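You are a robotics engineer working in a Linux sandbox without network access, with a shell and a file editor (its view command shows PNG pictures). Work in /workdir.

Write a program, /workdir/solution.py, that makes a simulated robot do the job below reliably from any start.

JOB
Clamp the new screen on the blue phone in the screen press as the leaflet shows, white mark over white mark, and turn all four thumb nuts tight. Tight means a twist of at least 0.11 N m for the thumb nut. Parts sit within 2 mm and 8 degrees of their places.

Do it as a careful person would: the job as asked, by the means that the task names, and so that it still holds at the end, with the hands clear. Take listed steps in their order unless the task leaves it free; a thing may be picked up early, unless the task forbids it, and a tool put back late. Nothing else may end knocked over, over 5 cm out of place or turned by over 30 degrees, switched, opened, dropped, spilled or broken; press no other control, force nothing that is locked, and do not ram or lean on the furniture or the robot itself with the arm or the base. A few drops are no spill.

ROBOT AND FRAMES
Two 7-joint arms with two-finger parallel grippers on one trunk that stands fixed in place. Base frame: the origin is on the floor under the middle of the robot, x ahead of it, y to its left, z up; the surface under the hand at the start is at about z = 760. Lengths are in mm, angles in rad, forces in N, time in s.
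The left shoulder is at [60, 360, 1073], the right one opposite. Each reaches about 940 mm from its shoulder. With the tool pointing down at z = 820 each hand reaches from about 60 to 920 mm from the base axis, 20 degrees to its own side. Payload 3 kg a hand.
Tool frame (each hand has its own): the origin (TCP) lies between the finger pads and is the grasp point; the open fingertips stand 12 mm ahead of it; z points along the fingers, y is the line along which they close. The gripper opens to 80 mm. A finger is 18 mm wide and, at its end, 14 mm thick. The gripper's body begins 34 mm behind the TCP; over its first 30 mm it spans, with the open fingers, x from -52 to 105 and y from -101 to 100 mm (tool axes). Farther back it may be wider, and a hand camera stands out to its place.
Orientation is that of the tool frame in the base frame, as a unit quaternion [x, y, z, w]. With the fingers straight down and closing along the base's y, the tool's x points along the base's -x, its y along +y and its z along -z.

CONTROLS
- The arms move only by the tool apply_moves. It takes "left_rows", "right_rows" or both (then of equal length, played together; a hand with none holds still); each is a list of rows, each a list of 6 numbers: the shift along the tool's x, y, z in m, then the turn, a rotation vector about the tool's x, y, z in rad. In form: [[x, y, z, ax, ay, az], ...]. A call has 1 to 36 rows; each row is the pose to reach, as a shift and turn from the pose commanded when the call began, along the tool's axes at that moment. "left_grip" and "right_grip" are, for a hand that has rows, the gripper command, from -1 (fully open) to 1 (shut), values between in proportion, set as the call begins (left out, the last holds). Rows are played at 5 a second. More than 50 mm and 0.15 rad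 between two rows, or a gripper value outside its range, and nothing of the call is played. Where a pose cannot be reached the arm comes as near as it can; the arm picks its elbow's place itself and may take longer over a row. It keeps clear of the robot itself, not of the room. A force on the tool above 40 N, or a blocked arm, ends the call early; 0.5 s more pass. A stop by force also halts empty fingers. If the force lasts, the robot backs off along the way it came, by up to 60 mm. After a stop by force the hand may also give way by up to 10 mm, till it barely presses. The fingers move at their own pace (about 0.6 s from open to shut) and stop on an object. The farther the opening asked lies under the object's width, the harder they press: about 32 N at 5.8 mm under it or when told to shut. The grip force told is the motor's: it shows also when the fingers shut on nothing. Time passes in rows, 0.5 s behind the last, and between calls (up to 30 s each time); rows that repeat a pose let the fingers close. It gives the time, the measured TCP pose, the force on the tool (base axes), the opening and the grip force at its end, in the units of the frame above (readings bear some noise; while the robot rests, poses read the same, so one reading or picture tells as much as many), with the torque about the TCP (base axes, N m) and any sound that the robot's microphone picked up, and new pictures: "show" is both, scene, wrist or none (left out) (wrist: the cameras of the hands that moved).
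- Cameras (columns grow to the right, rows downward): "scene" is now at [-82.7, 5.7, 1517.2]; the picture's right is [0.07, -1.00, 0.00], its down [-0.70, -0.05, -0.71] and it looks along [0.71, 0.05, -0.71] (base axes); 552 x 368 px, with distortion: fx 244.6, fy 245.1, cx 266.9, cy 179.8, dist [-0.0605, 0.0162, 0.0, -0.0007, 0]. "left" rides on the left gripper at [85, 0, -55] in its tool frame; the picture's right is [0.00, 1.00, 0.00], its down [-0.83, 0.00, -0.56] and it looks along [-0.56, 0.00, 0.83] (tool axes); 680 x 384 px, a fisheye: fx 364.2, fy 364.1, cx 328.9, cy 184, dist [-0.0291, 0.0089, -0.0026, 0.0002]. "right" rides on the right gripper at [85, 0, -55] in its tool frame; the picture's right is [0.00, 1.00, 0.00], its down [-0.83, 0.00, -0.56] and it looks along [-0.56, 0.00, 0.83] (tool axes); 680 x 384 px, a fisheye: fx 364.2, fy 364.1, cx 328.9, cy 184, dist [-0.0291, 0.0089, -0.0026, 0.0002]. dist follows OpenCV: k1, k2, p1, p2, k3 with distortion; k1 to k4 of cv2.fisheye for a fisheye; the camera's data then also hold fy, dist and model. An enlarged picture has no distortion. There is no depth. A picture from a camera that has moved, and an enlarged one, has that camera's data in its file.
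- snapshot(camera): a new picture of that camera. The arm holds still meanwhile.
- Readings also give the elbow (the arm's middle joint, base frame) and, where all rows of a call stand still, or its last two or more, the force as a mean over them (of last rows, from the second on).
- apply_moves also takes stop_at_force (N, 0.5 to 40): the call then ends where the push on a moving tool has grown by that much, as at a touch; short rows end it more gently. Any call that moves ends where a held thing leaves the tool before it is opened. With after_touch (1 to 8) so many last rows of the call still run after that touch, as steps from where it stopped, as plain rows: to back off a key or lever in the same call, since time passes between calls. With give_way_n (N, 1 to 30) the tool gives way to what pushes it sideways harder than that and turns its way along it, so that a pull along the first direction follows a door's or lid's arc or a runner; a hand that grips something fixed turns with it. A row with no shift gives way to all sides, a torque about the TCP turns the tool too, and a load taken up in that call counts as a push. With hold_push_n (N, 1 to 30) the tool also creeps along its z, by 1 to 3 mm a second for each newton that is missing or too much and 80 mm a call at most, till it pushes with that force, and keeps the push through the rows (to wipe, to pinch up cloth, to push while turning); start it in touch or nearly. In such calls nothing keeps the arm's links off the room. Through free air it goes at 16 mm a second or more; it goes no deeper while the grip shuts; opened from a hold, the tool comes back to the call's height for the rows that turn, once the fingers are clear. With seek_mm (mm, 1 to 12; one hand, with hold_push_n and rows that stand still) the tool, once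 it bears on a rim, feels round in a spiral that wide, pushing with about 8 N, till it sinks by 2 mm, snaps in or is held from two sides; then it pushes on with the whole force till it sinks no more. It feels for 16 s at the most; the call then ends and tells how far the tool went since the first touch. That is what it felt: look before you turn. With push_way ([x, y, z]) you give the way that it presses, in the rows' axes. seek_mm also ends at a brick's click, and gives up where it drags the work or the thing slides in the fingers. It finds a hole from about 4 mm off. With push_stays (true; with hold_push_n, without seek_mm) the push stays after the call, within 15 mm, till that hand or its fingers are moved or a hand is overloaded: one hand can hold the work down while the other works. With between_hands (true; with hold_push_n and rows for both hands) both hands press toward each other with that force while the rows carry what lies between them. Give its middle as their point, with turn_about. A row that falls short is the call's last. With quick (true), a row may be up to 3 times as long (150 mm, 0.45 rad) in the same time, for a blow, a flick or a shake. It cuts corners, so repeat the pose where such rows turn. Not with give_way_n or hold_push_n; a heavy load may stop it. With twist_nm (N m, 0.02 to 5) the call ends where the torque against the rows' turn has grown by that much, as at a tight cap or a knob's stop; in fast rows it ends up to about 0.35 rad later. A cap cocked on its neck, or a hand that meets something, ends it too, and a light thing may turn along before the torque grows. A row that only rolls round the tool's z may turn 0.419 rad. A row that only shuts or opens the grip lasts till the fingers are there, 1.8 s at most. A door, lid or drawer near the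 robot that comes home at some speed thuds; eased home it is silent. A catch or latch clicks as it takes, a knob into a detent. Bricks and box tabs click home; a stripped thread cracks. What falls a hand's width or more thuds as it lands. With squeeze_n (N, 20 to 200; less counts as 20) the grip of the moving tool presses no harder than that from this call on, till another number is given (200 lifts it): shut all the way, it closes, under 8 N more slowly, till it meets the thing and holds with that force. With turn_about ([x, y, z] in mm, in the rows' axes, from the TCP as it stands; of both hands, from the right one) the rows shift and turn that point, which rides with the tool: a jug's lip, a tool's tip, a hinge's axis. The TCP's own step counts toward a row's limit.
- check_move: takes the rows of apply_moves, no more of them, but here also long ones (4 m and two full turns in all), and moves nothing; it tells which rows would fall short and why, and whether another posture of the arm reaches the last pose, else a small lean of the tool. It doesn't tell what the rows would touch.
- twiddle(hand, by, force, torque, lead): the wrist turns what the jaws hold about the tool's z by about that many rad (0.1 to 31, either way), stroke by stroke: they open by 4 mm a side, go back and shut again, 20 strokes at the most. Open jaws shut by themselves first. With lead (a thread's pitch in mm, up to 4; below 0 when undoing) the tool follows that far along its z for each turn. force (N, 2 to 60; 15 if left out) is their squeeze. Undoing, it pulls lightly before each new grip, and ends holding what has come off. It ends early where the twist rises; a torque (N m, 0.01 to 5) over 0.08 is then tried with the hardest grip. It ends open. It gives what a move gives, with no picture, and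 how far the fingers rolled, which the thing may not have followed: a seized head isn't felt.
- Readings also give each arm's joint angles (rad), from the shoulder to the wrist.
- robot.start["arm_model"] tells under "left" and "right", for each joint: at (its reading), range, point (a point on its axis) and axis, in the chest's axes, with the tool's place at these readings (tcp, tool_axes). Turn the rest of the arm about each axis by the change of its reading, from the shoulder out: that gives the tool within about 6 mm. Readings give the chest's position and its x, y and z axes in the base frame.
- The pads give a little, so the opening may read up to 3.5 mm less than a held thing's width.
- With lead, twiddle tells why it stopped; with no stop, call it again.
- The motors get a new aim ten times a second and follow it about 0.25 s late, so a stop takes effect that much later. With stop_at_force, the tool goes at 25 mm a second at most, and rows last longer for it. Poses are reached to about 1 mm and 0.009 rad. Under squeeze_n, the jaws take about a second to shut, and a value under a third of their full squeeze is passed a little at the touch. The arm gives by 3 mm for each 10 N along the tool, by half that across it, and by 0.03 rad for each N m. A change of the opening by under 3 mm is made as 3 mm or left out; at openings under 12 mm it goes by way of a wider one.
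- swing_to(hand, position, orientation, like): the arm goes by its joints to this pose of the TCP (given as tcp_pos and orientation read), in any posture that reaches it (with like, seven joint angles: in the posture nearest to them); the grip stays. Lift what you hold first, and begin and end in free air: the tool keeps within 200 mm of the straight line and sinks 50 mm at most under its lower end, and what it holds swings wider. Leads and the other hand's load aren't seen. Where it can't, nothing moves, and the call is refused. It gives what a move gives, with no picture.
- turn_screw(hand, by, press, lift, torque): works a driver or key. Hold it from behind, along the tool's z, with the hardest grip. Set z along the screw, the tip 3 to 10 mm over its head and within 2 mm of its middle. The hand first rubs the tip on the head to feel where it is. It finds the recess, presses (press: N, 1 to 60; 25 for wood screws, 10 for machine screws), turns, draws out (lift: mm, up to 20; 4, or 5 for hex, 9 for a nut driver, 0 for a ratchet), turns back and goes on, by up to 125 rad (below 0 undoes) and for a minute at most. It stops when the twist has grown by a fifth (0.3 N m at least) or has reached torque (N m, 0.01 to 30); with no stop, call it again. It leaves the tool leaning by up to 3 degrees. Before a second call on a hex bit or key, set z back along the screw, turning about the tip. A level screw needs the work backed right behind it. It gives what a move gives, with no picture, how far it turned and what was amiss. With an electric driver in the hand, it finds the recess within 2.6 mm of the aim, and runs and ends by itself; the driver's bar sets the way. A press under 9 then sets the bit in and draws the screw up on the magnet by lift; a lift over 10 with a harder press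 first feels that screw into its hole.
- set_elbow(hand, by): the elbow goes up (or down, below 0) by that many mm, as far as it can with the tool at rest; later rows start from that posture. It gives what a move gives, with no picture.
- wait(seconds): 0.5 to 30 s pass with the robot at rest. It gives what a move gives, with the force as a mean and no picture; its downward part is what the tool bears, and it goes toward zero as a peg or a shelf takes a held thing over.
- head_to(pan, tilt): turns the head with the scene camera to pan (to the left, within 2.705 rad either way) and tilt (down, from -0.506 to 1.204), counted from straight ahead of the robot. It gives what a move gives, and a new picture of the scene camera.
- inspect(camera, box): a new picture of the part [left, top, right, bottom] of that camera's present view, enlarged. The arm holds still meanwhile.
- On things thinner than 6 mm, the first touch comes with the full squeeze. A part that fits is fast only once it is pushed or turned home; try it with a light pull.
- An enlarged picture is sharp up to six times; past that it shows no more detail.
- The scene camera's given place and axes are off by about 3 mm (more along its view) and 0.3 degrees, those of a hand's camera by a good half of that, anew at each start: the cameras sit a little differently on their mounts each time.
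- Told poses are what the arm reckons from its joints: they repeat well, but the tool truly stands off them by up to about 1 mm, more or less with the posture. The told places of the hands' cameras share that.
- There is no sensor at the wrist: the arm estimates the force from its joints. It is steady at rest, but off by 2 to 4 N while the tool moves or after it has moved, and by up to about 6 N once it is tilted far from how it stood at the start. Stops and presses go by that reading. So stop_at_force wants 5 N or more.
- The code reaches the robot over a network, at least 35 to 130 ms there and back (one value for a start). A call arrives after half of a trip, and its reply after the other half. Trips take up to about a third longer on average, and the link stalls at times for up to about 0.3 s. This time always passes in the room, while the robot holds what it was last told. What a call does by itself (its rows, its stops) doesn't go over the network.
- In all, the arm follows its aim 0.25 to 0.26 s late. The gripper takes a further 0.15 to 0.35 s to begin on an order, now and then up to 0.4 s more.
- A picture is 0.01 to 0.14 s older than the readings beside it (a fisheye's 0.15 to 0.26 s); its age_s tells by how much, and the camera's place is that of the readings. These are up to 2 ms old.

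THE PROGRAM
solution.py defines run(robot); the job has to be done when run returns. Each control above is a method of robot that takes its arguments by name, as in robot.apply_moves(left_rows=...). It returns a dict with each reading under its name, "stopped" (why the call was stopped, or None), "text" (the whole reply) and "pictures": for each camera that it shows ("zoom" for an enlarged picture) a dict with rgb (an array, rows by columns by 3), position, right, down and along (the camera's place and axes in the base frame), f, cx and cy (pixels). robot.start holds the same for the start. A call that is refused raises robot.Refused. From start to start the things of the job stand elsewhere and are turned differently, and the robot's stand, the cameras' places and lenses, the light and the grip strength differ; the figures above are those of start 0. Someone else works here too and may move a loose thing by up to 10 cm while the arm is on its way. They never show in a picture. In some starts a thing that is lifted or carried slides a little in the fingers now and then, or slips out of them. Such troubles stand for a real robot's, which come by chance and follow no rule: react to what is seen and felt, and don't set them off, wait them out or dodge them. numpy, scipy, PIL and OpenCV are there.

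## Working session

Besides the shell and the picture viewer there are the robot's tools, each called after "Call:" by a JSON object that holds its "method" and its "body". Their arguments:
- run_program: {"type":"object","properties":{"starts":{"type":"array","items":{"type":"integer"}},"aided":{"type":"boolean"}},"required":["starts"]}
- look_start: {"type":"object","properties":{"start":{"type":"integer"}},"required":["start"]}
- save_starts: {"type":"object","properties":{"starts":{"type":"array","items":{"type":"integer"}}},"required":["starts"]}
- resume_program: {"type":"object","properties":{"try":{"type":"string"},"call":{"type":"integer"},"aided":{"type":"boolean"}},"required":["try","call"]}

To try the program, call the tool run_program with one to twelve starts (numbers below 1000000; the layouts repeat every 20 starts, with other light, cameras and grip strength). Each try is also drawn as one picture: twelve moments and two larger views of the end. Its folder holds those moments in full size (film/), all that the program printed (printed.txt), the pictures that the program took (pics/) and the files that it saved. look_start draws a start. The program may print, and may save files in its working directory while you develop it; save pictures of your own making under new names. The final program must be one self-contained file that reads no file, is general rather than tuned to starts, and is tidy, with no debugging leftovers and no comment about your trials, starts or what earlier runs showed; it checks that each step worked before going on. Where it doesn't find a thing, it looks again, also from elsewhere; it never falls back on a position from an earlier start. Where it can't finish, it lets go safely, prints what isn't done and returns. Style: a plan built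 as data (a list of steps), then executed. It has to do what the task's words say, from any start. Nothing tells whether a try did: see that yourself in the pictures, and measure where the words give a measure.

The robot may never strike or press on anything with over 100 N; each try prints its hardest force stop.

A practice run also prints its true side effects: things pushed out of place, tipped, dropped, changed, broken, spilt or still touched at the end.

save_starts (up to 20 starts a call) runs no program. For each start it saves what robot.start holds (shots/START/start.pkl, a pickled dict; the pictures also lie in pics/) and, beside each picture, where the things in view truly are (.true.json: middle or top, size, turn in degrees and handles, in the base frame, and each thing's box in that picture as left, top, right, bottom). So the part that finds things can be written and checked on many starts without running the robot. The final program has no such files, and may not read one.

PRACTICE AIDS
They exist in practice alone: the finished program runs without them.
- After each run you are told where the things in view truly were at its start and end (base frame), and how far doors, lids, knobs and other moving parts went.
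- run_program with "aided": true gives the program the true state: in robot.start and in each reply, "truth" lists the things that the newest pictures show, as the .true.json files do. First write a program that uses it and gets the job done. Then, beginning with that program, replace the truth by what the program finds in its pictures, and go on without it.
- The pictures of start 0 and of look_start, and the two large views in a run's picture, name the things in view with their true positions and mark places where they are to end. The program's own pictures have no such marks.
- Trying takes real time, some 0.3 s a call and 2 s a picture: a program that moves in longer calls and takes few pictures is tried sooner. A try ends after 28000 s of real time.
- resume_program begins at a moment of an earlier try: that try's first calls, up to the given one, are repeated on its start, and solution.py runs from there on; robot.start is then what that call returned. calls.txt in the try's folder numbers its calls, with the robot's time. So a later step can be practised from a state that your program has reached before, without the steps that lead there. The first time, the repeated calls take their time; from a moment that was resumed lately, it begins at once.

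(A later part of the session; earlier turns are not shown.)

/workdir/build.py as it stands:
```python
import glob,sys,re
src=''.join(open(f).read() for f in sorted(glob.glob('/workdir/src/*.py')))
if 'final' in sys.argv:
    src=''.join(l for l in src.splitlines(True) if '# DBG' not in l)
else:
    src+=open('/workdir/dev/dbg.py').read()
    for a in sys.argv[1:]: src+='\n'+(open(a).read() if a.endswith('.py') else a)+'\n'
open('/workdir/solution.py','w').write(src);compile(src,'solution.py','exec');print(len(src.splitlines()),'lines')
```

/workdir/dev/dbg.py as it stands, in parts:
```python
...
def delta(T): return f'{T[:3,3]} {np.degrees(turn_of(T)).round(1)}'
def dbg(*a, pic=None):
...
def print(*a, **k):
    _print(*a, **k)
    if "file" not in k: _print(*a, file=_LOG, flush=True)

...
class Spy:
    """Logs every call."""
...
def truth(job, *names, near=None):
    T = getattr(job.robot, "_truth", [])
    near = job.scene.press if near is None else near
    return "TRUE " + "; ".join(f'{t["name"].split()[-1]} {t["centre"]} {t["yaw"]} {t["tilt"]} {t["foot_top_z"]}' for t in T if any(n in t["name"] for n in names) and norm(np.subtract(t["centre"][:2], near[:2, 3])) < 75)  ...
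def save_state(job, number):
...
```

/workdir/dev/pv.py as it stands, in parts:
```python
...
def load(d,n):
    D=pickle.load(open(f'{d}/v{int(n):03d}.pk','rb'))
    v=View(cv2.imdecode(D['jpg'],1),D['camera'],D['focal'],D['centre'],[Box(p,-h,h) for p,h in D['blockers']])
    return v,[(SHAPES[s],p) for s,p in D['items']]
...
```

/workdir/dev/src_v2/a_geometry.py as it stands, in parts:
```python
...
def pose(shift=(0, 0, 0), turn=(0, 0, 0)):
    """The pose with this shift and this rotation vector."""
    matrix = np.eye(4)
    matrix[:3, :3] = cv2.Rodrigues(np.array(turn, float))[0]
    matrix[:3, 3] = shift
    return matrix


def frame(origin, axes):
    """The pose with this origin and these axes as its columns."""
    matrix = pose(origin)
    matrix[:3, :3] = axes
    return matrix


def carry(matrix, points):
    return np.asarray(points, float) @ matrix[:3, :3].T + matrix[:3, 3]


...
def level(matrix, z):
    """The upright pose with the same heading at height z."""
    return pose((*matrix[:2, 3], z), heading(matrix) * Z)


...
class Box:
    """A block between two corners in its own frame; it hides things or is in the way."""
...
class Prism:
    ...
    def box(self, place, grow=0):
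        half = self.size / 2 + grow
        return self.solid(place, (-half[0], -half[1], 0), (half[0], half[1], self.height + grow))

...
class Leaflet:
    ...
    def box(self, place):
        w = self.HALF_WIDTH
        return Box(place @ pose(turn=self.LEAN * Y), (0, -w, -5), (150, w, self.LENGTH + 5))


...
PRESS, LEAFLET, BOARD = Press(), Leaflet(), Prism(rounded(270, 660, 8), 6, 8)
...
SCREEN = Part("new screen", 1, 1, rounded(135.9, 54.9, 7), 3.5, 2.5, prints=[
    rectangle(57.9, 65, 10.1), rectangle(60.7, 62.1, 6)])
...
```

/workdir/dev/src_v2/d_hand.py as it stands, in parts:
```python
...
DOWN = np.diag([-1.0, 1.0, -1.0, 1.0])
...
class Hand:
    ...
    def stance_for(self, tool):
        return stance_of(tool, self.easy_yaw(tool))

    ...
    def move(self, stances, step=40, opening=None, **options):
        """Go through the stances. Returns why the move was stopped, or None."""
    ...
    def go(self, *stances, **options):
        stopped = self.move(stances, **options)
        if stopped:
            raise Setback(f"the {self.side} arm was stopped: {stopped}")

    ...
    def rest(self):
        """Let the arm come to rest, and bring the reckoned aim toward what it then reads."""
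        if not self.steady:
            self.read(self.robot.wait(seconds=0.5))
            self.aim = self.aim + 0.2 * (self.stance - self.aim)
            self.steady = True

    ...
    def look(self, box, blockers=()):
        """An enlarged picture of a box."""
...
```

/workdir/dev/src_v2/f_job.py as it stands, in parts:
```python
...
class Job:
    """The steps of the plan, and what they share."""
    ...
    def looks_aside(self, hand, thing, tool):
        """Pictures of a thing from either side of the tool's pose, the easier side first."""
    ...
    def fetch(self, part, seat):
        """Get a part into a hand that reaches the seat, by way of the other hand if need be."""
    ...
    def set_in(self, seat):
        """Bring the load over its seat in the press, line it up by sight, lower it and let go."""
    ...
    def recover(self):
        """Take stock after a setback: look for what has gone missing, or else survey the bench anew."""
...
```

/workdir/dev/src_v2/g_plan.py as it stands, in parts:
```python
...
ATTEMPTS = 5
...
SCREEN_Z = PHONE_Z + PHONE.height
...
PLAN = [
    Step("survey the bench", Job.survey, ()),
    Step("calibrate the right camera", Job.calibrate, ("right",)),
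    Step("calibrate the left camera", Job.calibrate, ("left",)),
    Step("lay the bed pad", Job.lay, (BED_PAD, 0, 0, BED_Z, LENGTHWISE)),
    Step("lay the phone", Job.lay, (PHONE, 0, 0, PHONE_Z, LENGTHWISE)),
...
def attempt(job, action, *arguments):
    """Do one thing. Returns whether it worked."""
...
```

View /workdir/pics/a.png

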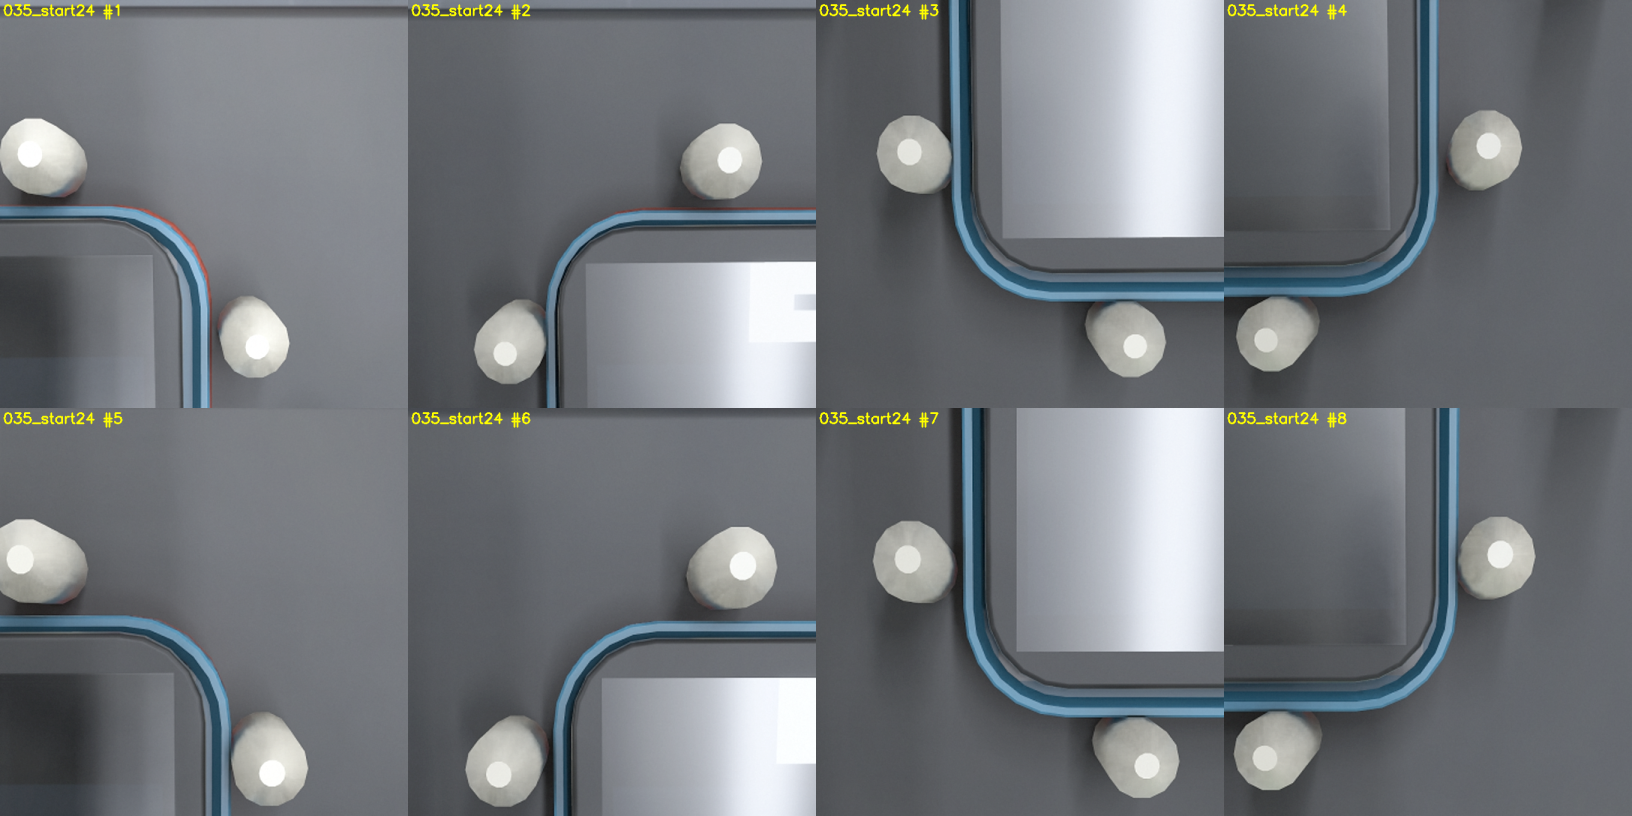

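```bash
cd /workdir && grep -h "TRUE screen" runs/02[46]_*/log.txt | head -30; cat src/e_planner.py; cat src/a_geometry.py
```

```text
# ---------------------------------------------------------------------------------------- grasps

Grasp = namedtuple("Grasp", "tool opening")
STAND_OFF = 50


def backed(tool, distance):
    return tool @ pose(-distance * Z)


def alike(part, seat):
    """The poses in which a part sits in its seat equally well."""
    count = part.symmetry or 12
    return [seat @ pose(turn=k * 2 * np.pi / count * Z) for k in range(count)]


def holds(part):
    """The ways to hold a part across its width, as a drawback and the tool's pose in the part's frame."""
    if part.symmetry:
        turns, pitches = (0, np.pi), (0, -0.3, 0.3)
        shifts, leans = (0, -7, 7, -14, 14, -21, 21), (0, -0.05, 0.05, -0.09, 0.09, -0.14, 0.14, -0.2, 0.2)
    else:
        turns, pitches = np.arange(24) * np.pi / 12, (0, -0.2, 0.2, -0.4, 0.4)
        shifts, leans = (0, -3.5, 3.5), (0, -0.15, 0.15)
    for turn, pitch, shift, lean in product(turns, pitches, shifts, leans):
        for rise in (0, 1.5, 3, -1.5):
            tips = part.collar + 1.2 + rise
            if tips + abs(lean) * part.size[1] / 2 <= part.height - 2:
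                drawback = abs(shift) * (0.12 if part.symmetry else 1) + 25 * abs(lean) + 10 * abs(pitch) + 0.7 * abs(rise)
                aim = pose(turn=turn * Z) @ pose((shift, 0, tips)) @ DOWN @ pose(turn=(lean, pitch, 0))
                yield drawback, backed(aim, TIP)


def crowding(scene, tool, opening, besides=None):
    """Zero where the hand has plenty of room, infinite where it would touch something."""
    if room(tool, opening, scene.supports()) < 0.3:
        return np.inf
    gap = room(tool, opening, scene.obstacles(besides))
    return np.inf if gap < 1 else max(0, 7 - gap) ** 2 / 4


def grasps(scene, hand, thing, seat):
    """The few best grasps with which the hand can take a thing and bring it to the seat."""
    part, options, found = thing.part, [], []
    for drawback, hold in holds(part):
        tool = thing.place @ hold
        drawback += hand.strain(tool) + 0.4 * abs(hand.stance_for(tool)[3] - hand.aim[3])
        if seat is not None and drawback < np.inf:
            drawback += min(hand.strain(place @ hold) for place in alike(part, seat)[::1 if part.symmetry else 4])
        options += [(drawback + cramped, Grasp(tool, part.size[1] + spare)) for spare, cramped in ((10, 0), (5, 2))]
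    for drawback, grasp in sorted(options, key=lambda option: option[0]):
        if drawback == np.inf or len(found) >= 3 and drawback > found[2][0]:
            break
        for distance in (0, 12, STAND_OFF):
            if drawback < np.inf:
                drawback += crowding(scene, backed(grasp.tool, distance), grasp.opening, thing) / (1 + distance / 6)
        if drawback < np.inf:
            found = sorted(found + [(drawback, grasp)], key=lambda option: option[0])
    return [grasp for _, grasp in found[:8]]


def free_spot(scene, hands, part):
    """A place on the board where these hands can leave a part and take it up again."""
    boxes = scene.obstacles() + scene.risers + [PRESS.box(scene.press)]
    reach = part.size[:2] / 2 + (0 if part.symmetry else 15, 15)
    footprint = Box(pose(), (*-reach, 0), (*reach, 1)).skin(8)

    def merit(place):
        gap = min(box.distance(carry(place, footprint)).min() for box in boxes)
        return min(gap, 30) - sum(hand.strain(hand.upright(place)) for hand in hands)

    spots = product(np.arange(-100, 101, 20), np.arange(-260, 261, 20), (0, np.pi / 2))
    return max((scene.board @ pose((x, y, BOARD.height), turn * Z) for x, y, turn in spots), key=merit)


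def roomier(scene, thing):
    """A place close by where a thing has more room around it."""
    boxes = [box for box in scene.obstacles(thing) + scene.supports() if box.high[2] > thing.place[2, 3] + 3]
    waist = carry(thing.place, thing.part.rim[:, :3] - thing.part.height / 2 * Z)

    def merit(shift):
        return min(25, *(box.distance(waist + shift).min() for box in boxes)) - 0.1 * norm(shift)

    return pose(max(((*step, 0) for far in (8, 16, 24, 32) for step in polygon(far, 16)), key=merit)) @ thing.place


def misfit(part, place, seat):
    """How far a part lies from its seat: sideways, and at the most in height."""
    off = inv(seat) @ place
    twist = abs(wrap(heading(off), 2 * np.pi / part.symmetry)) if part.symmetry else 0
    sideways = np.abs(off[:2, 3]).max() if twist < 0.09 else np.inf
    return sideways, np.abs(carry(off, part.foot[:, :3])[:, 2] - part.collar).max()
"""Clamp a new screen on the phone in the screen press.

The head camera surveys the table. Each hand calibrates its own camera on the press. Every part is
then measured from close by, grasped, measured again in the hand, set down under a force guard and
checked. Last, the four thumb nuts are run down and tightened crosswise.

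Lengths are in mm, angles in rad. A pose is a 4 x 4 matrix in the base frame. A part's origin is the
middle of its underside, with x along its length (toward the white mark, if it has one).
"""
from collections import Counter, namedtuple
from copy import copy
from functools import lru_cache
from itertools import product, takewhile

import cv2
import numpy as np
from numpy.linalg import inv, norm
from scipy.optimize import linear_sum_assignment
from scipy.spatial.transform import Rotation


class Setback(Exception):
    """A step did not work out and may be tried again."""


# ---------------------------------------------------------------------------------------- frames

X, Y, Z = np.eye(3)


def pose(shift=(0, 0, 0), turn=(0, 0, 0)):
    """The pose with this shift and this rotation vector."""
    matrix = np.eye(4)
    matrix[:3, :3] = cv2.Rodrigues(np.array(turn, float))[0]
    matrix[:3, 3] = shift
    return matrix


def frame(origin, axes):
    """The pose with this origin and these axes as its columns."""
    matrix = pose(origin)
    matrix[:3, :3] = axes
    return matrix


def carry(matrix, points):
    return np.asarray(points, float) @ matrix[:3, :3].T + matrix[:3, 3]


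def turn_of(matrix):
    return Rotation.from_matrix(matrix[:3, :3]).as_rotvec()


def heading(matrix):
    return np.arctan2(matrix[1, 0], matrix[0, 0])


def slope(matrix):
    return np.arccos(np.clip(matrix[2, 2], -1, 1))


def level(matrix, z):
    """The upright pose with the same heading at height z."""
    return pose((*matrix[:2, 3], z), heading(matrix) * Z)


def wrap(angle, period=2 * np.pi):
    return (angle + period / 2) % period - period / 2


class Box:
    """A block between two corners in its own frame; it hides things or is in the way."""

    def __init__(self, place, low, high):
        low, high = np.array(low, float), np.array(high, float)
        self.place = place @ pose((low + high) / 2)
        self.half = (high - low) / 2
        self.inward = inv(self.place)
        self.low, self.high = self.corners().min(0), self.corners().max(0)

    def corners(self):
        return carry(self.place, self.half * list(product((-1, 1), repeat=3)))

    def distance(self, points):
        over = np.abs(carry(self.inward, points)) - self.half
        return norm(np.maximum(over, 0), axis=-1) + np.minimum(over.max(-1), 0)

    def hides(self, eye, points):
        start = carry(self.inward, eye)
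        ray = carry(self.inward, points) - start + 1e-9
        low, high = (-self.half - start) / ray, (self.half - start) / ray
        enter, leave = np.minimum(low, high).max(-1), np.maximum(low, high).min(-1)
        return (enter < leave) & (enter < 1) & (leave > 0)

    def skin(self, spacing):
        """Points all over the surface."""
        lines = [np.linspace(-h, h, int(np.ceil(2 * h / spacing)) + 1) for h in self.half]
        grid = np.stack(np.meshgrid(*lines), -1).reshape(-1, 3)
        return carry(self.place, grid[np.isclose(np.abs(grid), self.half).any(1)])


class Drum(Box):
    """The upright cylinder within such a block."""

    def distance(self, points):
        inside = carry(self.inward, points)
        over = np.stack([norm(inside[..., :2], axis=-1), np.abs(inside[..., 2])], -1) - self.half[1:]
        return norm(np.maximum(over, 0), axis=-1) + np.minimum(over.max(-1), 0)


# ---------------------------------------------------------------------------------------- shapes


def rectangle(x0, x1, half_width):
    return np.array([(x0, -half_width), (x1, -half_width), (x1, half_width), (x0, half_width)], float)


def polygon(radius, corners, centre=(0, 0)):
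    angles = np.arange(corners) * 2 * np.pi / corners
    return centre + radius * np.c_[np.cos(angles), np.sin(angles)]


def rounded(length, width, radius):
    arc = polygon(radius, 16)
    signs = np.array([(1, 1), (-1, 1), (-1, -1), (1, -1)])
    inner = signs * (length / 2 - radius, width / 2 - radius)
    return np.vstack([inner[k] + arc[np.arange(4 * k, 4 * k + 5) % 16] for k in range(4)])


def line(start, end, spacing):
    """Edge samples along a line, as rows of point and direction."""
    start, along = np.array(start, float), np.subtract(end, start)
    count = max(1, round(norm(along) / spacing))
    points = start + np.outer((np.arange(count) + 0.5) / count, along)
    return np.c_[points, np.tile(along / norm(along), (count, 1))]


def loop(outline, z, spacing):
    ends = np.c_[outline, np.full(len(outline), z)]
    return np.vstack([line(a, b, spacing) for a, b in zip(ends, np.roll(ends, -1, 0))])


class Prism:
    """A convex outline drawn up to a height, with prints or holes on its top and maybe a collar below."""

    solid = Box

    def __init__(self, outline, height, spacing, prints=(), sunk=0, collar=0, bevel=0.02):
        self.height, self.sunk, self.collar, self.bevel = height, sunk, collar, bevel
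        self.size = np.append(2 * outline.max(0), height)
        self.rim = loop(outline, height, spacing)
        self.foot = loop(outline, collar, 2 * spacing)
        self.top = np.vstack([self.rim] + [loop(p, height - sunk, spacing) for p in prints])

    def box(self, place, grow=0):
        half = self.size / 2 + grow
        return self.solid(place, (-half[0], -half[1], 0), (half[0], half[1], self.height + grow))

    def edges(self, eye):
        """The edge samples that show from the eye, which is given in the shape's frame."""
        sight = eye - self.foot[:, :3]
        facing = (np.cross(self.foot[:, 3:], Z) * sight).sum(1) > 0.12 * norm(sight, axis=1)
        return np.vstack([self.top, self.foot[facing]])


class Press(Prism):
    """The base plate with its four threaded studs and eight guide pins."""

    STUDS = np.array([(-43, 40), (43, -40), (43, 40), (-43, -40)], float)
    PINS = np.array([(i * x, j * y) for x, y in ((33, 58), (14, 73.5)) for i in (-1, 1) for j in (-1, 1)])
    DECK, PIN_TOP, STUD_TOP = 16, 43, 70

    def __init__(self):
        super().__init__(rectangle(-55.6, 55.6, 87.6), self.DECK, 3)
        tips = [loop(polygon(2, 10, s), self.STUD_TOP, 9) for s in self.STUDS]
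        tips += [loop(polygon(1.1, 6, p), self.PIN_TOP, 9) for p in self.PINS]
        self.top = np.vstack([self.rim] + tips)

    def edges(self, eye):
        posts = [(s, self.STUD_TOP - 18, self.STUD_TOP - 4) for s in self.STUDS]
        posts += [(p, self.DECK + 2, self.PIN_TOP - 6) for p in self.PINS]
        flanks = []
        for centre, low, high in posts:
            toward = (eye[:2] - centre) / norm(eye[:2] - centre)
            lean = min(3.03 / norm(eye[:2] - centre), 1)
            for side in (-1, 1):
                at = centre + 3.03 * (lean * toward + side * np.sqrt(1 - lean ** 2) * toward[::-1] * (1, -1))
                flanks.append(line((*at, low), (*at, high), 2))
        return np.vstack([self.top] + flanks)


class Leaflet:
    """The sheet that leans back behind the press; its origin is the middle of its lower edge."""

    HALF_WIDTH, LENGTH, LEAN = 210, 300, np.radians(30)
    size, bevel = np.array([150, 420, 260]), 0.02

    def edges(self, eye):
        w, up = self.HALF_WIDTH, 130 * np.array([np.sin(self.LEAN), 0, np.cos(self.LEAN)])
        return np.vstack([line(-w * Y, w * Y, 5), line(w * Y, w * Y + up, 3), line(-w * Y, up - w * Y, 3)])

    def box(self, place):
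        w = self.HALF_WIDTH
        return Box(place @ pose(turn=self.LEAN * Y), (0, -w, -5), (150, w, self.LENGTH + 5))


class Part(Prism):
    """A kind of part, of which there are so many. Its symmetry is 1, 2, or 0 if it is round."""

    def __init__(self, name, count, symmetry, *prism, **details):
        super().__init__(*prism, **details)
        self.name, self.count, self.symmetry = name, count, symmetry
        self.solid = Box if symmetry else Drum


PRESS, LEAFLET, BOARD = Press(), Leaflet(), Prism(rounded(270, 660, 8), 6, 8)
BED_PAD = Part("red bed pad", 1, 2, rounded(139.6, 58.6, 9), 5, 3)
PHONE = Part("blue phone", 1, 1, rounded(139.8, 58.8, 9), 9, 3, sunk=2, prints=[
    rectangle(-64.3, 56.1, 23.6), rectangle(24, 52.1, 20), rectangle(15, 19.9, 20),
    rectangle(-60.1, -44.1, 8), rectangle(57.9, 66, 10.1)])
SCREEN = Part("new screen", 1, 1, rounded(135.9, 54.9, 7), 3.5, 2.5, prints=[
    rectangle(57.9, 65, 10.1), rectangle(60.7, 62.1, 6)])
CUSHION = Part("green cushion pad", 1, 2, rounded(139.6, 58.6, 9), 5, 3)
PLATE = Part("press plate", 1, 2, rounded(139.4, 58.4, 9), 8, 3)
BAR = Part("clamp bar", 2, 2, rectangle(-53.8, 53.8, 8.8), 10, 3, bevel=0.3, prints=[
    polygon(3.85, 24, (x, 0)) for x in (-43, 43)])
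WASHER = Part("washer", 4, 0, polygon(9.03, 40), 6, 1.5, prints=[polygon(3.5, 20)])
NUT = Part("thumb nut", 4, 0, polygon(13.05, 12), 14, 1.5, collar=4, prints=[polygon(3.3, 16)])
```

```bash
cd /workdir && cat > dev/x_wig.py <<'EOF'
def corners(job, hand, tag, which=((1,1),(-1,-1))):
    scene = job.scene
    for sx, sy in which:
        c = carry(scene.press, (sx * 26, sy * 66, 30))
        R = (pose(turn=-hand.sign * 1.57 * Z) @ DOWN @ pose(turn=0.25 * Y))[:3, :3]
        tool = frame(c + (0, 0, 150) - R @ hand.mount[:3, 3], R)
        hand.go(hand.stance_for(tool))
        view = hand.look(Box(pose(c), (-11, -11, -2), (11, 11, 2)))
        dbg("corner", tag, sx, sy, pic=(view, [(PRESS, scene.press)]))

def work_in(job, hand):
    start = hand.aim.copy()
    if VAR == "W":
        low = start - (0, 0, 4.5, 0, 0, 0)
        hand.go(low, step=1); hand.rest(); dbg("  low", (hand.stance - start)[:3], hand.force)
        t = np.linspace(0, 1, 48)
        r = 2.2 * np.minimum(1, 1.5 * t); a = 6 * np.pi * t
        hand.go(*[low + (x, y, 0, 0, 0, 0) for x, y in zip(r * np.cos(a), r * np.sin(a))], step=1)
        hand.rest(); dbg("  out", (hand.stance - start)[:3], hand.force)
        hand.go(low, step=1); hand.rest(); dbg("  back", (hand.stance - start)[:3], hand.force)
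    elif VAR == "S":
        hand.go(start - (0, 0, 3, 0, 0, 0), step=1)
        s = hand.move([hand.aim] * 3, hold_push_n=6, seek_mm=3)
        dbg("  seek", s, (hand.stance - start)[:3], hand.force, job.robot.last["text"][-400:])
        hand.aim = hand.stance

_let_go = Job.let_go
def let_go(self):
    if self.load.part is SCREEN:
        dbg("  grip", delta(inv(self.load.grip)))
        work_in(self, self.load.hand)
    return _let_go(self)
Job.let_go = let_go

def run(robot):
    robot = Spy(robot)
    job = Job(robot)
    for step in PLAN[:5]:
        any((k == 0 or attempt(job, Job.recover)) and attempt(job, step.action, *step.arguments) for k in range(ATTEMPTS))
    scene = job.scene
    dbg("==", save_state(job, 26))
    seat = level(scene.laid[-1].place, SCREEN_Z)
    for k in range(3):
        try:
            job.fetch(SCREEN, scene.press @ seat)
            hand = job.load.hand
            thing = job.set_in(seat)
            break
        except Setback as e:
            print(e); job.recover()
    view = hand.look(SCREEN.box(scene.press @ seat, 12))
    dbg("truth", truth(job, "screen", "phone"), pic=(view, [(SCREEN, scene.press @ seat), (PRESS, scene.press)]))
    for view in job.looks_aside(hand, thing, hand.tool):
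        dbg("aside", pic=(view, [(SCREEN, scene.press @ seat), (PRESS, scene.press)]))
    corners(job, hand, 0)
    dbg("==", save_state(job, 27))
EOF
python3 build.py dev/x_wig.py 'VAR="W"'
```

```text
1618 lines
```

Call:
{"method": "run_program", "body": {"starts": [20,21,24,25,26,27,28,29,30,31], "aided": true}}

```text
start 20: the program crashed; ended at 218 s after 143 calls; force stops 0; side effects: none; picture: runs/036_start20/film.png
truly, at the start (base frame, mm): bed pad middle [741.0, 235.0, 775.0], turned -90.0 degrees; screenless phone middle [655.0, 235.0, 771.0], turned -90.0 degrees; new screen middle [569.0, 235.0, 775.0], turned -90.0 degrees; cushion pad middle [741.0, -155.0, 775.0], turned -90.0 degrees; press plate middle [655.0, -155.0, 770.0], turned -90.0 degrees; clamp bar middle [687.0, 375.0, 770.0], turned -84.0 degrees; clamp bar middle [714.0, -294.0, 771.0], turned -39.0 degrees; thick washer middle [529.0, -115.0, 769.0], turned -17.0 degrees; thick washer middle [606.0, -9.0, 769.0], turned 14.0 degrees; thick washer middle [581.0, -103.0, 769.0], turned 162.0 degrees; thick washer middle [524.0, 123.0, 769.0], turned -81.0 degrees; thumb nut middle [510.0, 232.0, 768.0], turned 8.0 degrees; thumb nut middle [510.0, 306.0, 768.0], turned -180.0 degrees; thumb nut middle [589.0, -165.0, 773.0], turned 59.0 degrees; thumb nut middle [533.0, -62.0, 773.0], turned 36.0 degrees; job board middle [655.0, 40.0, 766.0], turned -90.0 degrees
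truly, at the end (base frame, mm): bed pad middle [717.0, 40.0, 784.0], turned -90.0 degrees; screenless phone middle [717.0, 40.0, 792.0], turned -90.0 degrees; new screen middle [718.0, 39.0, 797.0], turned -89.0 degrees; cushion pad middle [741.0, -155.0, 775.0], turned -90.0 degrees; press plate middle [655.0, -155.0, 770.0], turned -90.0 degrees; clamp bar middle [687.0, 378.0, 768.0], turned -91.0 degrees; clamp bar middle [714.0, -295.0, 770.0], turned -39.0 degrees; thick washer middle [529.0, -115.0, 769.0], turned -17.0 degrees; thick washer middle [606.0, -9.0, 769.0], turned 14.0 degrees; thick washer middle [581.0, -103.0, 769.0], turned 162.0 degrees; thick washer middle [524.0, 123.0, 769.0], turned -81.0 degrees; thumb nut middle [511.0, 233.0, 768.0], turned 8.0 degrees; thumb nut middle [511.0, 306.0, 768.0], turned -180.0 degrees; thumb nut middle [589.0, -165.0, 773.0], turned 59.0 degrees; thumb nut middle [533.0, -62.0, 773.0], turned 36.0 degrees; screen press middle [717.0, 40.0, 801.0], turned -90.0 degrees
Setback: the blue phone is not where it was.
Traceback (most recent call last):
  File "solution.py", line 1614, in run
    corners(job, hand, 0)
    ~~~~~~~^^^^^^^^^^^^^^
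  File "solution.py", line 1566, in corners
    hand.go(hand.stance_for(tool))
    ~~~~~~~^^^^^^^^^^^^^^^^^^^^^^^
  File "solution.py", line 760, in go
    raise Setback(f"the {self.side} arm was stopped: {stopped}")
<run_path>.Setback: the left arm was stopped: the pose is out of reach

start 21: the program ran to its end; ended at 180 s after 143 calls; force stops 0; side effects: none; picture: runs/036_start21/film.png
truly, at the start (base frame, mm): bed pad middle [641.0, 285.0, 775.0], turned -90.0 degrees; screenless phone middle [555.0, 285.0, 771.0], turned -90.0 degrees; new screen middle [469.0, 285.0, 775.0], turned -90.0 degrees; cushion pad middle [641.0, -105.0, 775.0], turned -90.0 degrees; press plate middle [485.0, -89.0, 770.0], turned 23.0 degrees; clamp bar middle [466.0, 409.0, 771.0], turned -129.0 degrees; clamp bar middle [486.0, -251.0, 769.0], turned 116.0 degrees; thick washer middle [429.0, 180.0, 769.0], turned -164.0 degrees; thick washer middle [437.0, 139.0, 769.0], turned 10.0 degrees; thick washer middle [536.0, 133.0, 769.0], turned 163.0 degrees; thick washer middle [532.0, 93.0, 769.0], turned -59.0 degrees; thumb nut middle [500.0, 4.0, 773.0], turned 137.0 degrees; thumb nut middle [485.0, 171.0, 773.0], turned 35.0 degrees; thumb nut middle [471.0, 54.0, 773.0], turned 144.0 degrees; thumb nut middle [409.0, 2.0, 768.0], turned -107.0 degrees; job board middle [555.0, 90.0, 766.0], turned -90.0 degrees
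truly, at the end (base frame, mm): bed pad middle [617.0, 90.0, 784.0], turned -90.0 degrees; screenless phone middle [617.0, 90.0, 792.0], turned -90.0 degrees; new screen middle [618.0, 90.0, 797.0], turned -90.0 degrees; cushion pad middle [641.0, -105.0, 775.0], turned -90.0 degrees; press plate middle [485.0, -89.0, 770.0], turned 23.0 degrees; clamp bar middle [466.0, 409.0, 771.0], turned -129.0 degrees; clamp bar middle [486.0, -252.0, 769.0], turned 115.0 degrees; thick washer middle [429.0, 180.0, 769.0], turned -164.0 degrees; thick washer middle [437.0, 139.0, 769.0], turned 10.0 degrees; thick washer middle [536.0, 133.0, 769.0], turned 163.0 degrees; thick washer middle [532.0, 93.0, 769.0], turned -59.0 degrees; thumb nut middle [500.0, 4.0, 773.0], turned 137.0 degrees; thumb nut middle [485.0, 171.0, 773.0], turned 35.0 degrees; thumb nut middle [471.0, 54.0, 773.0], turned 144.0 degrees; thumb nut middle [409.0, 2.0, 768.0], turned -107.0 degrees; screen press middle [617.0, 90.0, 801.0], turned -90.0 degrees
truly, parts that move: picture frame strut turns from -88 (shut) to 0 (open) degrees: 0 at the start, 0 to 0 on the way, 0 at the end

start 24: the program ran to its end; ended at 189 s after 139 calls; force stops 0; side effects: none; picture: runs/036_start24/film.png
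truly, at the start (base frame, mm): bed pad middle [691.0, 285.0, 775.0], turned -90.0 degrees; screenless phone middle [605.0, 285.0, 771.0], turned -90.0 degrees; new screen middle [519.0, 285.0, 775.0], turned -90.0 degrees; cushion pad middle [691.0, -105.0, 775.0], turned -90.0 degrees; press plate middle [605.0, -105.0, 770.0], turned -90.0 degrees; clamp bar middle [602.0, 424.0, 771.0], turned 50.0 degrees; clamp bar middle [685.0, -226.0, 771.0], turned 78.0 degrees; thick washer middle [476.0, 163.0, 769.0], turned -170.0 degrees; thick washer middle [564.0, 142.0, 769.0], turned -58.0 degrees; thick washer middle [570.0, 99.0, 769.0], turned 81.0 degrees; thick washer middle [483.0, -28.0, 769.0], turned 6.0 degrees; thumb nut middle [462.0, 19.0, 769.0], turned 25.0 degrees; thumb nut middle [506.0, -106.0, 773.0], turned 37.0 degrees; thumb nut middle [514.0, 139.0, 773.0], turned -169.0 degrees; thumb nut middle [519.0, 59.0, 773.0], turned 40.0 degrees; screen press middle [667.0, 90.0, 801.0], turned -90.0 degrees
truly, at the end (base frame, mm): bed pad middle [667.0, 90.0, 784.0], turned -90.0 degrees; screenless phone middle [667.0, 90.0, 792.0], turned -90.0 degrees; new screen middle [668.0, 90.0, 797.0], turned -91.0 degrees; cushion pad middle [691.0, -105.0, 775.0], turned -90.0 degrees; press plate middle [605.0, -105.0, 770.0], turned -90.0 degrees; clamp bar middle [603.0, 425.0, 770.0], turned 52.0 degrees; clamp bar middle [685.0, -226.0, 771.0], turned 78.0 degrees; thick washer middle [476.0, 163.0, 769.0], turned -170.0 degrees; thick washer middle [564.0, 142.0, 769.0], turned -58.0 degrees; thick washer middle [570.0, 99.0, 769.0], turned 81.0 degrees; thick washer middle [483.0, -28.0, 769.0], turned 6.0 degrees; thumb nut middle [462.0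, 19.0, 769.0], turned 25.0 degrees; thumb nut middle [506.0, -106.0, 773.0], turned 37.0 degrees; thumb nut middle [514.0, 139.0, 773.0], turned -169.0 degrees; thumb nut middle [519.0, 59.0, 773.0], turned 40.0 degrees; screen press middle [667.0, 90.0, 801.0], turned -90.0 degrees
truly, parts that move: picture frame strut turns from -88 (shut) to 0 (open) degrees: 0 at the start, 0 to 0 on the way, 0 at the end

start 25: the program ran to its end; ended at 170 s after 132 calls; force stops 0; side effects: none; picture: runs/036_start25/film.png
truly, at the start (base frame, mm): bed pad middle [641.0, 285.0, 775.0], turned -90.0 degrees; screenless phone middle [555.0, 285.0, 771.0], turned -90.0 degrees; new screen middle [469.0, 285.0, 775.0], turned -90.0 degrees; cushion pad middle [641.0, -105.0, 775.0], turned -90.0 degrees; press plate middle [555.0, -105.0, 770.0], turned -90.0 degrees; clamp bar middle [527.0, 413.0, 771.0], turned -45.0 degrees; clamp bar middle [560.0, -232.0, 771.0], turned 51.0 degrees; thick washer middle [417.0, 373.0, 767.0], turned 22.0 degrees; thick washer middle [428.0, 81.0, 769.0], turned 149.0 degrees; thick washer middle [407.0, 176.0, 763.0], turned -162.0 degrees; thick washer middle [481.0, -76.0, 769.0], turned -28.0 degrees; thumb nut middle [666.0, 417.0, 773.0], turned -156.0 degrees; thumb nut middle [412.0, -111.0, 769.0], turned 93.0 degrees; thumb nut middle [412.0, 263.0, 768.0], turned 154.0 degrees; thumb nut middle [452.0, -188.0, 773.0], turned -69.0 degrees; leaflet middle [795.0, 130.0, 893.0], turned -90.0 degrees
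truly, at the end (base frame, mm): bed pad middle [618.0, 90.0, 784.0], turned -90.0 degrees; screenless phone middle [618.0, 90.0, 792.0], turned -90.0 degrees; new screen middle [619.0, 90.0, 797.0], turned -90.0 degrees; cushion pad middle [641.0, -105.0, 775.0], turned -90.0 degrees; press plate middle [555.0, -105.0, 770.0], turned -90.0 degrees; clamp bar middle [527.0, 413.0, 771.0], turned -45.0 degrees; clamp bar middle [560.0, -232.0, 771.0], turned 51.0 degrees; thick washer middle [417.0, 374.0, 767.0], turned 27.0 degrees; thick washer middle [428.0, 81.0, 769.0], turned 149.0 degrees; thick washer middle [407.0, 176.0, 763.0], turned -162.0 degrees; thick washer middle [481.0, -76.0, 769.0], turned -28.0 degrees; thumb nut middle [666.0, 417.0, 773.0], turned -156.0 degrees; thumb nut middle [412.0, -111.0, 769.0], turned 93.0 degrees; thumb nut middle [412.0, 263.0, 768.0], turned 155.0 degrees; thumb nut middle [452.0, -188.0, 773.0], turned -69.0 degrees; screen press middle [617.0, 90.0, 801.0], turned -90.0 degrees
truly, parts that move: picture frame strut turns from -88 (shut) to 0 (open) degrees: 0 at the start, 0 to 0 on the way, 0 at the end

start 26: the program ran to its end; ended at 181 s after 139 calls; force stops 0; side effects: none; picture: runs/036_start26/film.png
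truly, at the start (base frame, mm): bed pad middle [641.0, 185.0, 775.0], turned -90.0 degrees; screenless phone middle [555.0, 185.0, 771.0], turned -90.0 degrees; new screen middle [469.0, 185.0, 775.0], turned -90.0 degrees; cushion pad middle [641.0, -205.0, 775.0], turned -90.0 degrees; press plate middle [555.0, -205.0, 770.0], turned -90.0 degrees; clamp bar middle [616.0, 317.0, 771.0], turned 100.0 degrees; clamp bar middle [458.0, -263.0, 771.0], turned -91.0 degrees; thick washer middle [538.0, -32.0, 769.0], turned 5.0 degrees; thick washer middle [426.0, -185.0, 769.0], turned -169.0 degrees; thick washer middle [406.0, 64.0, 763.0], turned 52.0 degrees; thick washer middle [567.0, -320.0, 769.0], turned 163.0 degrees; thumb nut middle [409.0, 149.0, 768.0], turned 6.0 degrees; thumb nut middle [413.0, -141.0, 770.0], turned 94.0 degrees; thumb nut middle [430.0, -223.0, 773.0], turned 172.0 degrees; thumb nut middle [478.0, -44.0, 773.0], turned 87.0 degrees; screen press middle [617.0, -10.0, 801.0], turned -90.0 degrees
truly, at the end (base frame, mm): bed pad middle [617.0, -10.0, 784.0], turned -90.0 degrees; screenless phone middle [617.0, -10.0, 792.0], turned -90.0 degrees; new screen middle [619.0, -10.0, 797.0], turned -90.0 degrees; cushion pad middle [641.0, -205.0, 775.0], turned -90.0 degrees; press plate middle [555.0, -205.0, 770.0], turned -90.0 degrees; clamp bar middle [616.0, 317.0, 771.0], turned 100.0 degrees; clamp bar middle [458.0, -263.0, 771.0], turned -91.0 degrees; thick washer middle [538.0, -32.0, 769.0], turned 6.0 degrees; thick washer middle [426.0, -185.0, 769.0], turned -169.0 degrees; thick washer middle [406.0, 64.0, 763.0], turned 52.0 degrees; thick washer middle [567.0, -320.0, 769.0], turned 163.0 degrees; thumb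 nut middle [411.0, 149.0, 768.0], turned 6.0 degrees; thumb nut middle [413.0, -140.0, 770.0], turned 97.0 degrees; thumb nut middle [430.0, -223.0, 773.0], turned 172.0 degrees; thumb nut middle [478.0, -44.0, 773.0], turned 87.0 degrees; screen press middle [617.0, -10.0, 801.0], turned -90.0 degrees
truly, parts that move: picture frame strut turns from -88 (shut) to 0 (open) degrees: 0 at the start, 0 to 0 on the way, 0 at the end

start 27: the program ran to its end; ended at 169 s after 130 calls; force stops 0; side effects: none; picture: runs/036_start27/film.png
truly, at the start (base frame, mm): bed pad middle [591.0, 335.0, 775.0], turned -90.0 degrees; screenless phone middle [505.0, 335.0, 771.0], turned -90.0 degrees; new screen middle [419.0, 335.0, 775.0], turned -90.0 degrees; cushion pad middle [591.0, -55.0, 775.0], turned -90.0 degrees; press plate middle [405.0, 75.0, 770.0], turned 132.0 degrees; clamp bar middle [525.0, 442.0, 771.0], turned -90.0 degrees; clamp bar middle [604.0, -186.0, 771.0], turned 63.0 degrees; thick washer middle [446.0, -31.0, 769.0], turned -26.0 degrees; thick washer middle [413.0, 213.0, 769.0], turned -96.0 degrees; thick washer middle [396.0, -52.0, 769.0], turned 61.0 degrees; thick washer middle [359.0, 263.0, 763.0], turned 120.0 degrees; thumb nut middle [509.0, 482.0, 768.0], turned -107.0 degrees; thumb nut middle [432.0, 450.0, 773.0], turned 68.0 degrees; thumb nut middle [364.0, 215.0, 770.0], turned 131.0 degrees; thumb nut middle [416.0, -129.0, 773.0], turned -72.0 degrees; screen press middle [567.0, 140.0, 801.0], turned -90.0 degrees
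truly, at the end (base frame, mm): bed pad middle [567.0, 140.0, 784.0], turned -90.0 degrees; screenless phone middle [567.0, 140.0, 792.0], turned -90.0 degrees; new screen middle [568.0, 140.0, 797.0], turned -90.0 degrees; cushion pad middle [591.0, -55.0, 775.0], turned -90.0 degrees; press plate middle [405.0, 75.0, 770.0], turned 132.0 degrees; clamp bar middle [525.0, 442.0, 771.0], turned -90.0 degrees; clamp bar middle [604.0, -186.0, 771.0], turned 63.0 degrees; thick washer middle [446.0, -31.0, 769.0], turned -26.0 degrees; thick washer middle [413.0, 213.0, 769.0], turned -96.0 degrees; thick washer middle [396.0, -52.0, 769.0], turned 61.0 degrees; thick washer middle [359.0, 263.0, 763.0], turned 120.0 degrees; thumb nut middle [508.0, 481.0, 768.0], turned -108.0 degrees; thumb nut middle [432.0, 450.0, 773.0], turned 68.0 degrees; thumb nut middle [363.0, 215.0, 770.0], turned 134.0 degrees; thumb nut middle [416.0, -129.0, 773.0], turned -72.0 degrees; screen press middle [567.0, 140.0, 801.0], turned -90.0 degrees
truly, parts that move: picture frame strut turns from -88 (shut) to 0 (open) degrees: 0 at the start, 0 to 0 on the way, 0 at the end

start 28: the program ran to its end; ended at 173 s after 126 calls; force stops 0; side effects: none; picture: runs/036_start28/film.png
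truly, at the start (base frame, mm): bed pad middle [641.0, 285.0, 775.0], turned -90.0 degrees; screenless phone middle [555.0, 285.0, 771.0], turned -90.0 degrees; new screen middle [469.0, 285.0, 775.0], turned -90.0 degrees; cushion pad middle [641.0, -105.0, 775.0], turned -90.0 degrees; press plate middle [555.0, -105.0, 770.0], turned -90.0 degrees; clamp bar middle [570.0, 430.0, 769.0], turned -82.0 degrees; clamp bar middle [651.0, -244.0, 771.0], turned 164.0 degrees; thick washer middle [457.0, -13.0, 769.0], turned 131.0 degrees; thick washer middle [445.0, -88.0, 769.0], turned -22.0 degrees; thick washer middle [487.0, -114.0, 769.0], turned -41.0 degrees; thick washer middle [478.0, -233.0, 769.0], turned -132.0 degrees; thumb nut middle [675.0, 398.0, 773.0], turned -5.0 degrees; thumb nut middle [432.0, 141.0, 773.0], turned 35.0 degrees; thumb nut middle [510.0, 63.0, 773.0], turned -90.0 degrees; thumb nut middle [407.0, 56.0, 767.0], turned -141.0 degrees; leaflet middle [795.0, 130.0, 893.0], turned -90.0 degrees
truly, at the end (base frame, mm): bed pad middle [617.0, 90.0, 784.0], turned -90.0 degrees; screenless phone middle [618.0, 90.0, 792.0], turned -90.0 degrees; new screen middle [618.0, 89.0, 797.0], turned -90.0 degrees; cushion pad middle [641.0, -105.0, 775.0], turned -90.0 degrees; press plate middle [555.0, -105.0, 770.0], turned -90.0 degrees; clamp bar middle [570.0, 431.0, 769.0], turned -82.0 degrees; clamp bar middle [651.0, -244.0, 771.0], turned 164.0 degrees; thick washer middle [457.0, -13.0, 769.0], turned 131.0 degrees; thick washer middle [445.0, -88.0, 769.0], turned -22.0 degrees; thick washer middle [487.0, -114.0, 769.0], turned -41.0 degrees; thick washer middle [478.0, -233.0, 769.0], turned -132.0 degrees; thumb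 nut middle [675.0, 398.0, 773.0], turned -5.0 degrees; thumb nut middle [432.0, 141.0, 773.0], turned 35.0 degrees; thumb nut middle [510.0, 63.0, 773.0], turned -90.0 degrees; thumb nut middle [407.0, 56.0, 767.0], turned -141.0 degrees; screen press middle [617.0, 90.0, 801.0], turned -90.0 degrees
truly, parts that move: picture frame strut turns from -88 (shut) to 0 (open) degrees: 0 at the start, 0 to 0 on the way, 0 at the end

start 29: the program ran to its end; ended at 174 s after 134 calls; force stops 0; side effects: none; picture: runs/036_start29/film.png
truly, at the start (base frame, mm): bed pad middle [541.0, 235.0, 775.0], turned -90.0 degrees; screenless phone middle [455.0, 235.0, 771.0], turned -90.0 degrees; new screen middle [369.0, 235.0, 775.0], turned -90.0 degrees; cushion pad middle [541.0, -155.0, 775.0], turned -90.0 degrees; press plate middle [337.0, -148.0, 770.0], turned -106.0 degrees; clamp bar middle [545.0, 375.0, 770.0], turned -40.0 degrees; clamp bar middle [481.0, -295.0, 770.0], turned 164.0 degrees; thick washer middle [316.0, 303.0, 767.0], turned -101.0 degrees; thick washer middle [322.0, 103.0, 769.0], turned -90.0 degrees; thick washer middle [330.0, 57.0, 769.0], turned -114.0 degrees; thick washer middle [471.0, -123.0, 769.0], turned -46.0 degrees; thumb nut middle [426.0, -6.0, 773.0], turned -69.0 degrees; thumb nut middle [404.0, 80.0, 773.0], turned -100.0 degrees; thumb nut middle [455.0, -189.0, 773.0], turned 29.0 degrees; thumb nut middle [309.0, 211.0, 768.0], turned 88.0 degrees; leaflet middle [695.0, 80.0, 893.0], turned -90.0 degrees
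truly, at the end (base frame, mm): bed pad middle [518.0, 40.0, 784.0], turned -90.0 degrees; screenless phone middle [518.0, 40.0, 792.0], turned -90.0 degrees; new screen middle [518.0, 39.0, 797.0], turned -90.0 degrees; cushion pad middle [541.0, -155.0, 775.0], turned -90.0 degrees; press plate middle [337.0, -148.0, 770.0], turned -106.0 degrees; clamp bar middle [545.0, 375.0, 770.0], turned -41.0 degrees; clamp bar middle [481.0, -296.0, 770.0], turned 164.0 degrees; thick washer middle [316.0, 303.0, 767.0], turned -106.0 degrees; thick washer middle [322.0, 103.0, 769.0], turned -90.0 degrees; thick washer middle [330.0, 57.0, 769.0], turned -114.0 degrees; thick washer middle [471.0, -123.0, 769.0], turned -46.0 degrees; thumb nut middle [426.0, -6.0, 773.0], turned -69.0 degrees; thumb nut middle [404.0, 80.0, 773.0], turned -100.0 degrees; thumb nut middle [455.0, -189.0, 773.0], turned 29.0 degrees; thumb nut middle [309.0, 211.0, 768.0], turned 88.0 degrees; screen press middle [517.0, 40.0, 801.0], turned -90.0 degrees
truly, parts that move: picture frame strut turns from -88 (shut) to 0 (open) degrees: 0 at the start, 0 to 0 on the way, 0 at the end

start 30: the program ran to its end; ended at 197 s after 137 calls; force stops 0; side effects: none; picture: runs/036_start30/film.png
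truly, at the start (base frame, mm): bed pad middle [541.0, 135.0, 775.0], turned -90.0 degrees; screenless phone middle [455.0, 135.0, 771.0], turned -90.0 degrees; new screen middle [369.0, 135.0, 775.0], turned -90.0 degrees; cushion pad middle [541.0, -255.0, 775.0], turned -90.0 degrees; press plate middle [332.0, -279.0, 770.0], turned -99.0 degrees; clamp bar middle [450.0, 283.0, 769.0], turned -56.0 degrees; clamp bar middle [577.0, -387.0, 771.0], turned -143.0 degrees; thick washer middle [323.0, -70.0, 769.0], turned -111.0 degrees; thick washer middle [386.0, -38.0, 769.0], turned 12.0 degrees; thick washer middle [409.0, -216.0, 769.0], turned 136.0 degrees; thick washer middle [472.0, -403.0, 763.0], turned 162.0 degrees; thumb nut middle [410.0, 21.0, 773.0], turned -90.0 degrees; thumb nut middle [422.0, -259.0, 773.0], turned 144.0 degrees; thumb nut middle [410.0, -87.0, 773.0], turned -90.0 degrees; thumb nut middle [312.0, 1.0, 769.0], turned -73.0 degrees; leaflet middle [695.0, -20.0, 893.0], turned -90.0 degrees
truly, at the end (base frame, mm): bed pad middle [517.0, -60.0, 784.0], turned -90.0 degrees; screenless phone middle [517.0, -60.0, 792.0], turned -90.0 degrees; new screen middle [518.0, -61.0, 797.0], turned -90.0 degrees; cushion pad middle [541.0, -255.0, 775.0], turned -90.0 degrees; press plate middle [332.0, -279.0, 770.0], turned -99.0 degrees; clamp bar middle [450.0, 283.0, 769.0], turned -56.0 degrees; clamp bar middle [577.0, -387.0, 771.0], turned -143.0 degrees; thick washer middle [323.0, -70.0, 769.0], turned -111.0 degrees; thick washer middle [386.0, -38.0, 769.0], turned 12.0 degrees; thick washer middle [409.0, -216.0, 769.0], turned 136.0 degrees; thick washer middle [472.0, -403.0, 763.0], turned 162.0 degrees; thumb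 nut middle [410.0, 21.0, 773.0], turned -90.0 degrees; thumb nut middle [422.0, -259.0, 773.0], turned 144.0 degrees; thumb nut middle [410.0, -87.0, 773.0], turned -90.0 degrees; thumb nut middle [312.0, 1.0, 769.0], turned -72.0 degrees; screen press middle [517.0, -60.0, 801.0], turned -90.0 degrees
truly, parts that move: picture frame strut turns from -88 (shut) to 0 (open) degrees: 0 at the start, 0 to 0 on the way, 0 at the end
Setback: the blue phone is not where it was.

start 31: the program ran to its end; ended at 182 s after 139 calls; force stops 0; side effects: none; picture: runs/036_start31/film.png
truly, at the start (base frame, mm): bed pad middle [641.0, 185.0, 775.0], turned -90.0 degrees; screenless phone middle [555.0, 185.0, 771.0], turned -90.0 degrees; new screen middle [469.0, 185.0, 775.0], turned -90.0 degrees; cushion pad middle [641.0, -205.0, 775.0], turned -90.0 degrees; press plate middle [555.0, -205.0, 770.0], turned -90.0 degrees; clamp bar middle [575.0, 292.0, 771.0], turned -90.0 degrees; clamp bar middle [497.0, -324.0, 771.0], turned -84.0 degrees; thick washer middle [433.0, -190.0, 769.0], turned 139.0 degrees; thick washer middle [576.0, 331.0, 763.0], turned -81.0 degrees; thick washer middle [447.0, -141.0, 769.0], turned 118.0 degrees; thick washer middle [429.0, 74.0, 769.0], turned -64.0 degrees; thumb nut middle [464.0, -14.0, 773.0], turned -62.0 degrees; thumb nut middle [469.0, 304.0, 773.0], turned 55.0 degrees; thumb nut middle [408.0, -24.0, 768.0], turned -109.0 degrees; thumb nut middle [414.0, -237.0, 770.0], turned -60.0 degrees; screen press middle [617.0, -10.0, 801.0], turned -90.0 degrees
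truly, at the end (base frame, mm): bed pad middle [617.0, -10.0, 784.0], turned -90.0 degrees; screenless phone middle [617.0, -10.0, 792.0], turned -90.0 degrees; new screen middle [618.0, -10.0, 797.0], turned -90.0 degrees; cushion pad middle [641.0, -205.0, 775.0], turned -90.0 degrees; press plate middle [555.0, -205.0, 770.0], turned -90.0 degrees; clamp bar middle [575.0, 292.0, 771.0], turned -90.0 degrees; clamp bar middle [497.0, -324.0, 771.0], turned -84.0 degrees; thick washer middle [433.0, -190.0, 769.0], turned 139.0 degrees; thick washer middle [576.0, 331.0, 763.0], turned -81.0 degrees; thick washer middle [447.0, -141.0, 769.0], turned 118.0 degrees; thick washer middle [429.0, 74.0, 769.0], turned -64.0 degrees; thumb nut middle [464.0, -14.0, 773.0], turned -62.0 degrees; thumb nut middle [469.0, 304.0, 773.0], turned 55.0 degrees; thumb nut middle [408.0, -24.0, 768.0], turned -109.0 degrees; thumb nut middle [414.0, -237.0, 770.0], turned -61.0 degrees; screen press middle [617.0, -10.0, 801.0], turned -90.0 degrees
truly, parts that move: picture frame strut turns from -88 (shut) to 0 (open) degrees: 0 at the start, 0 to 0 on the way, 0 at the end
```

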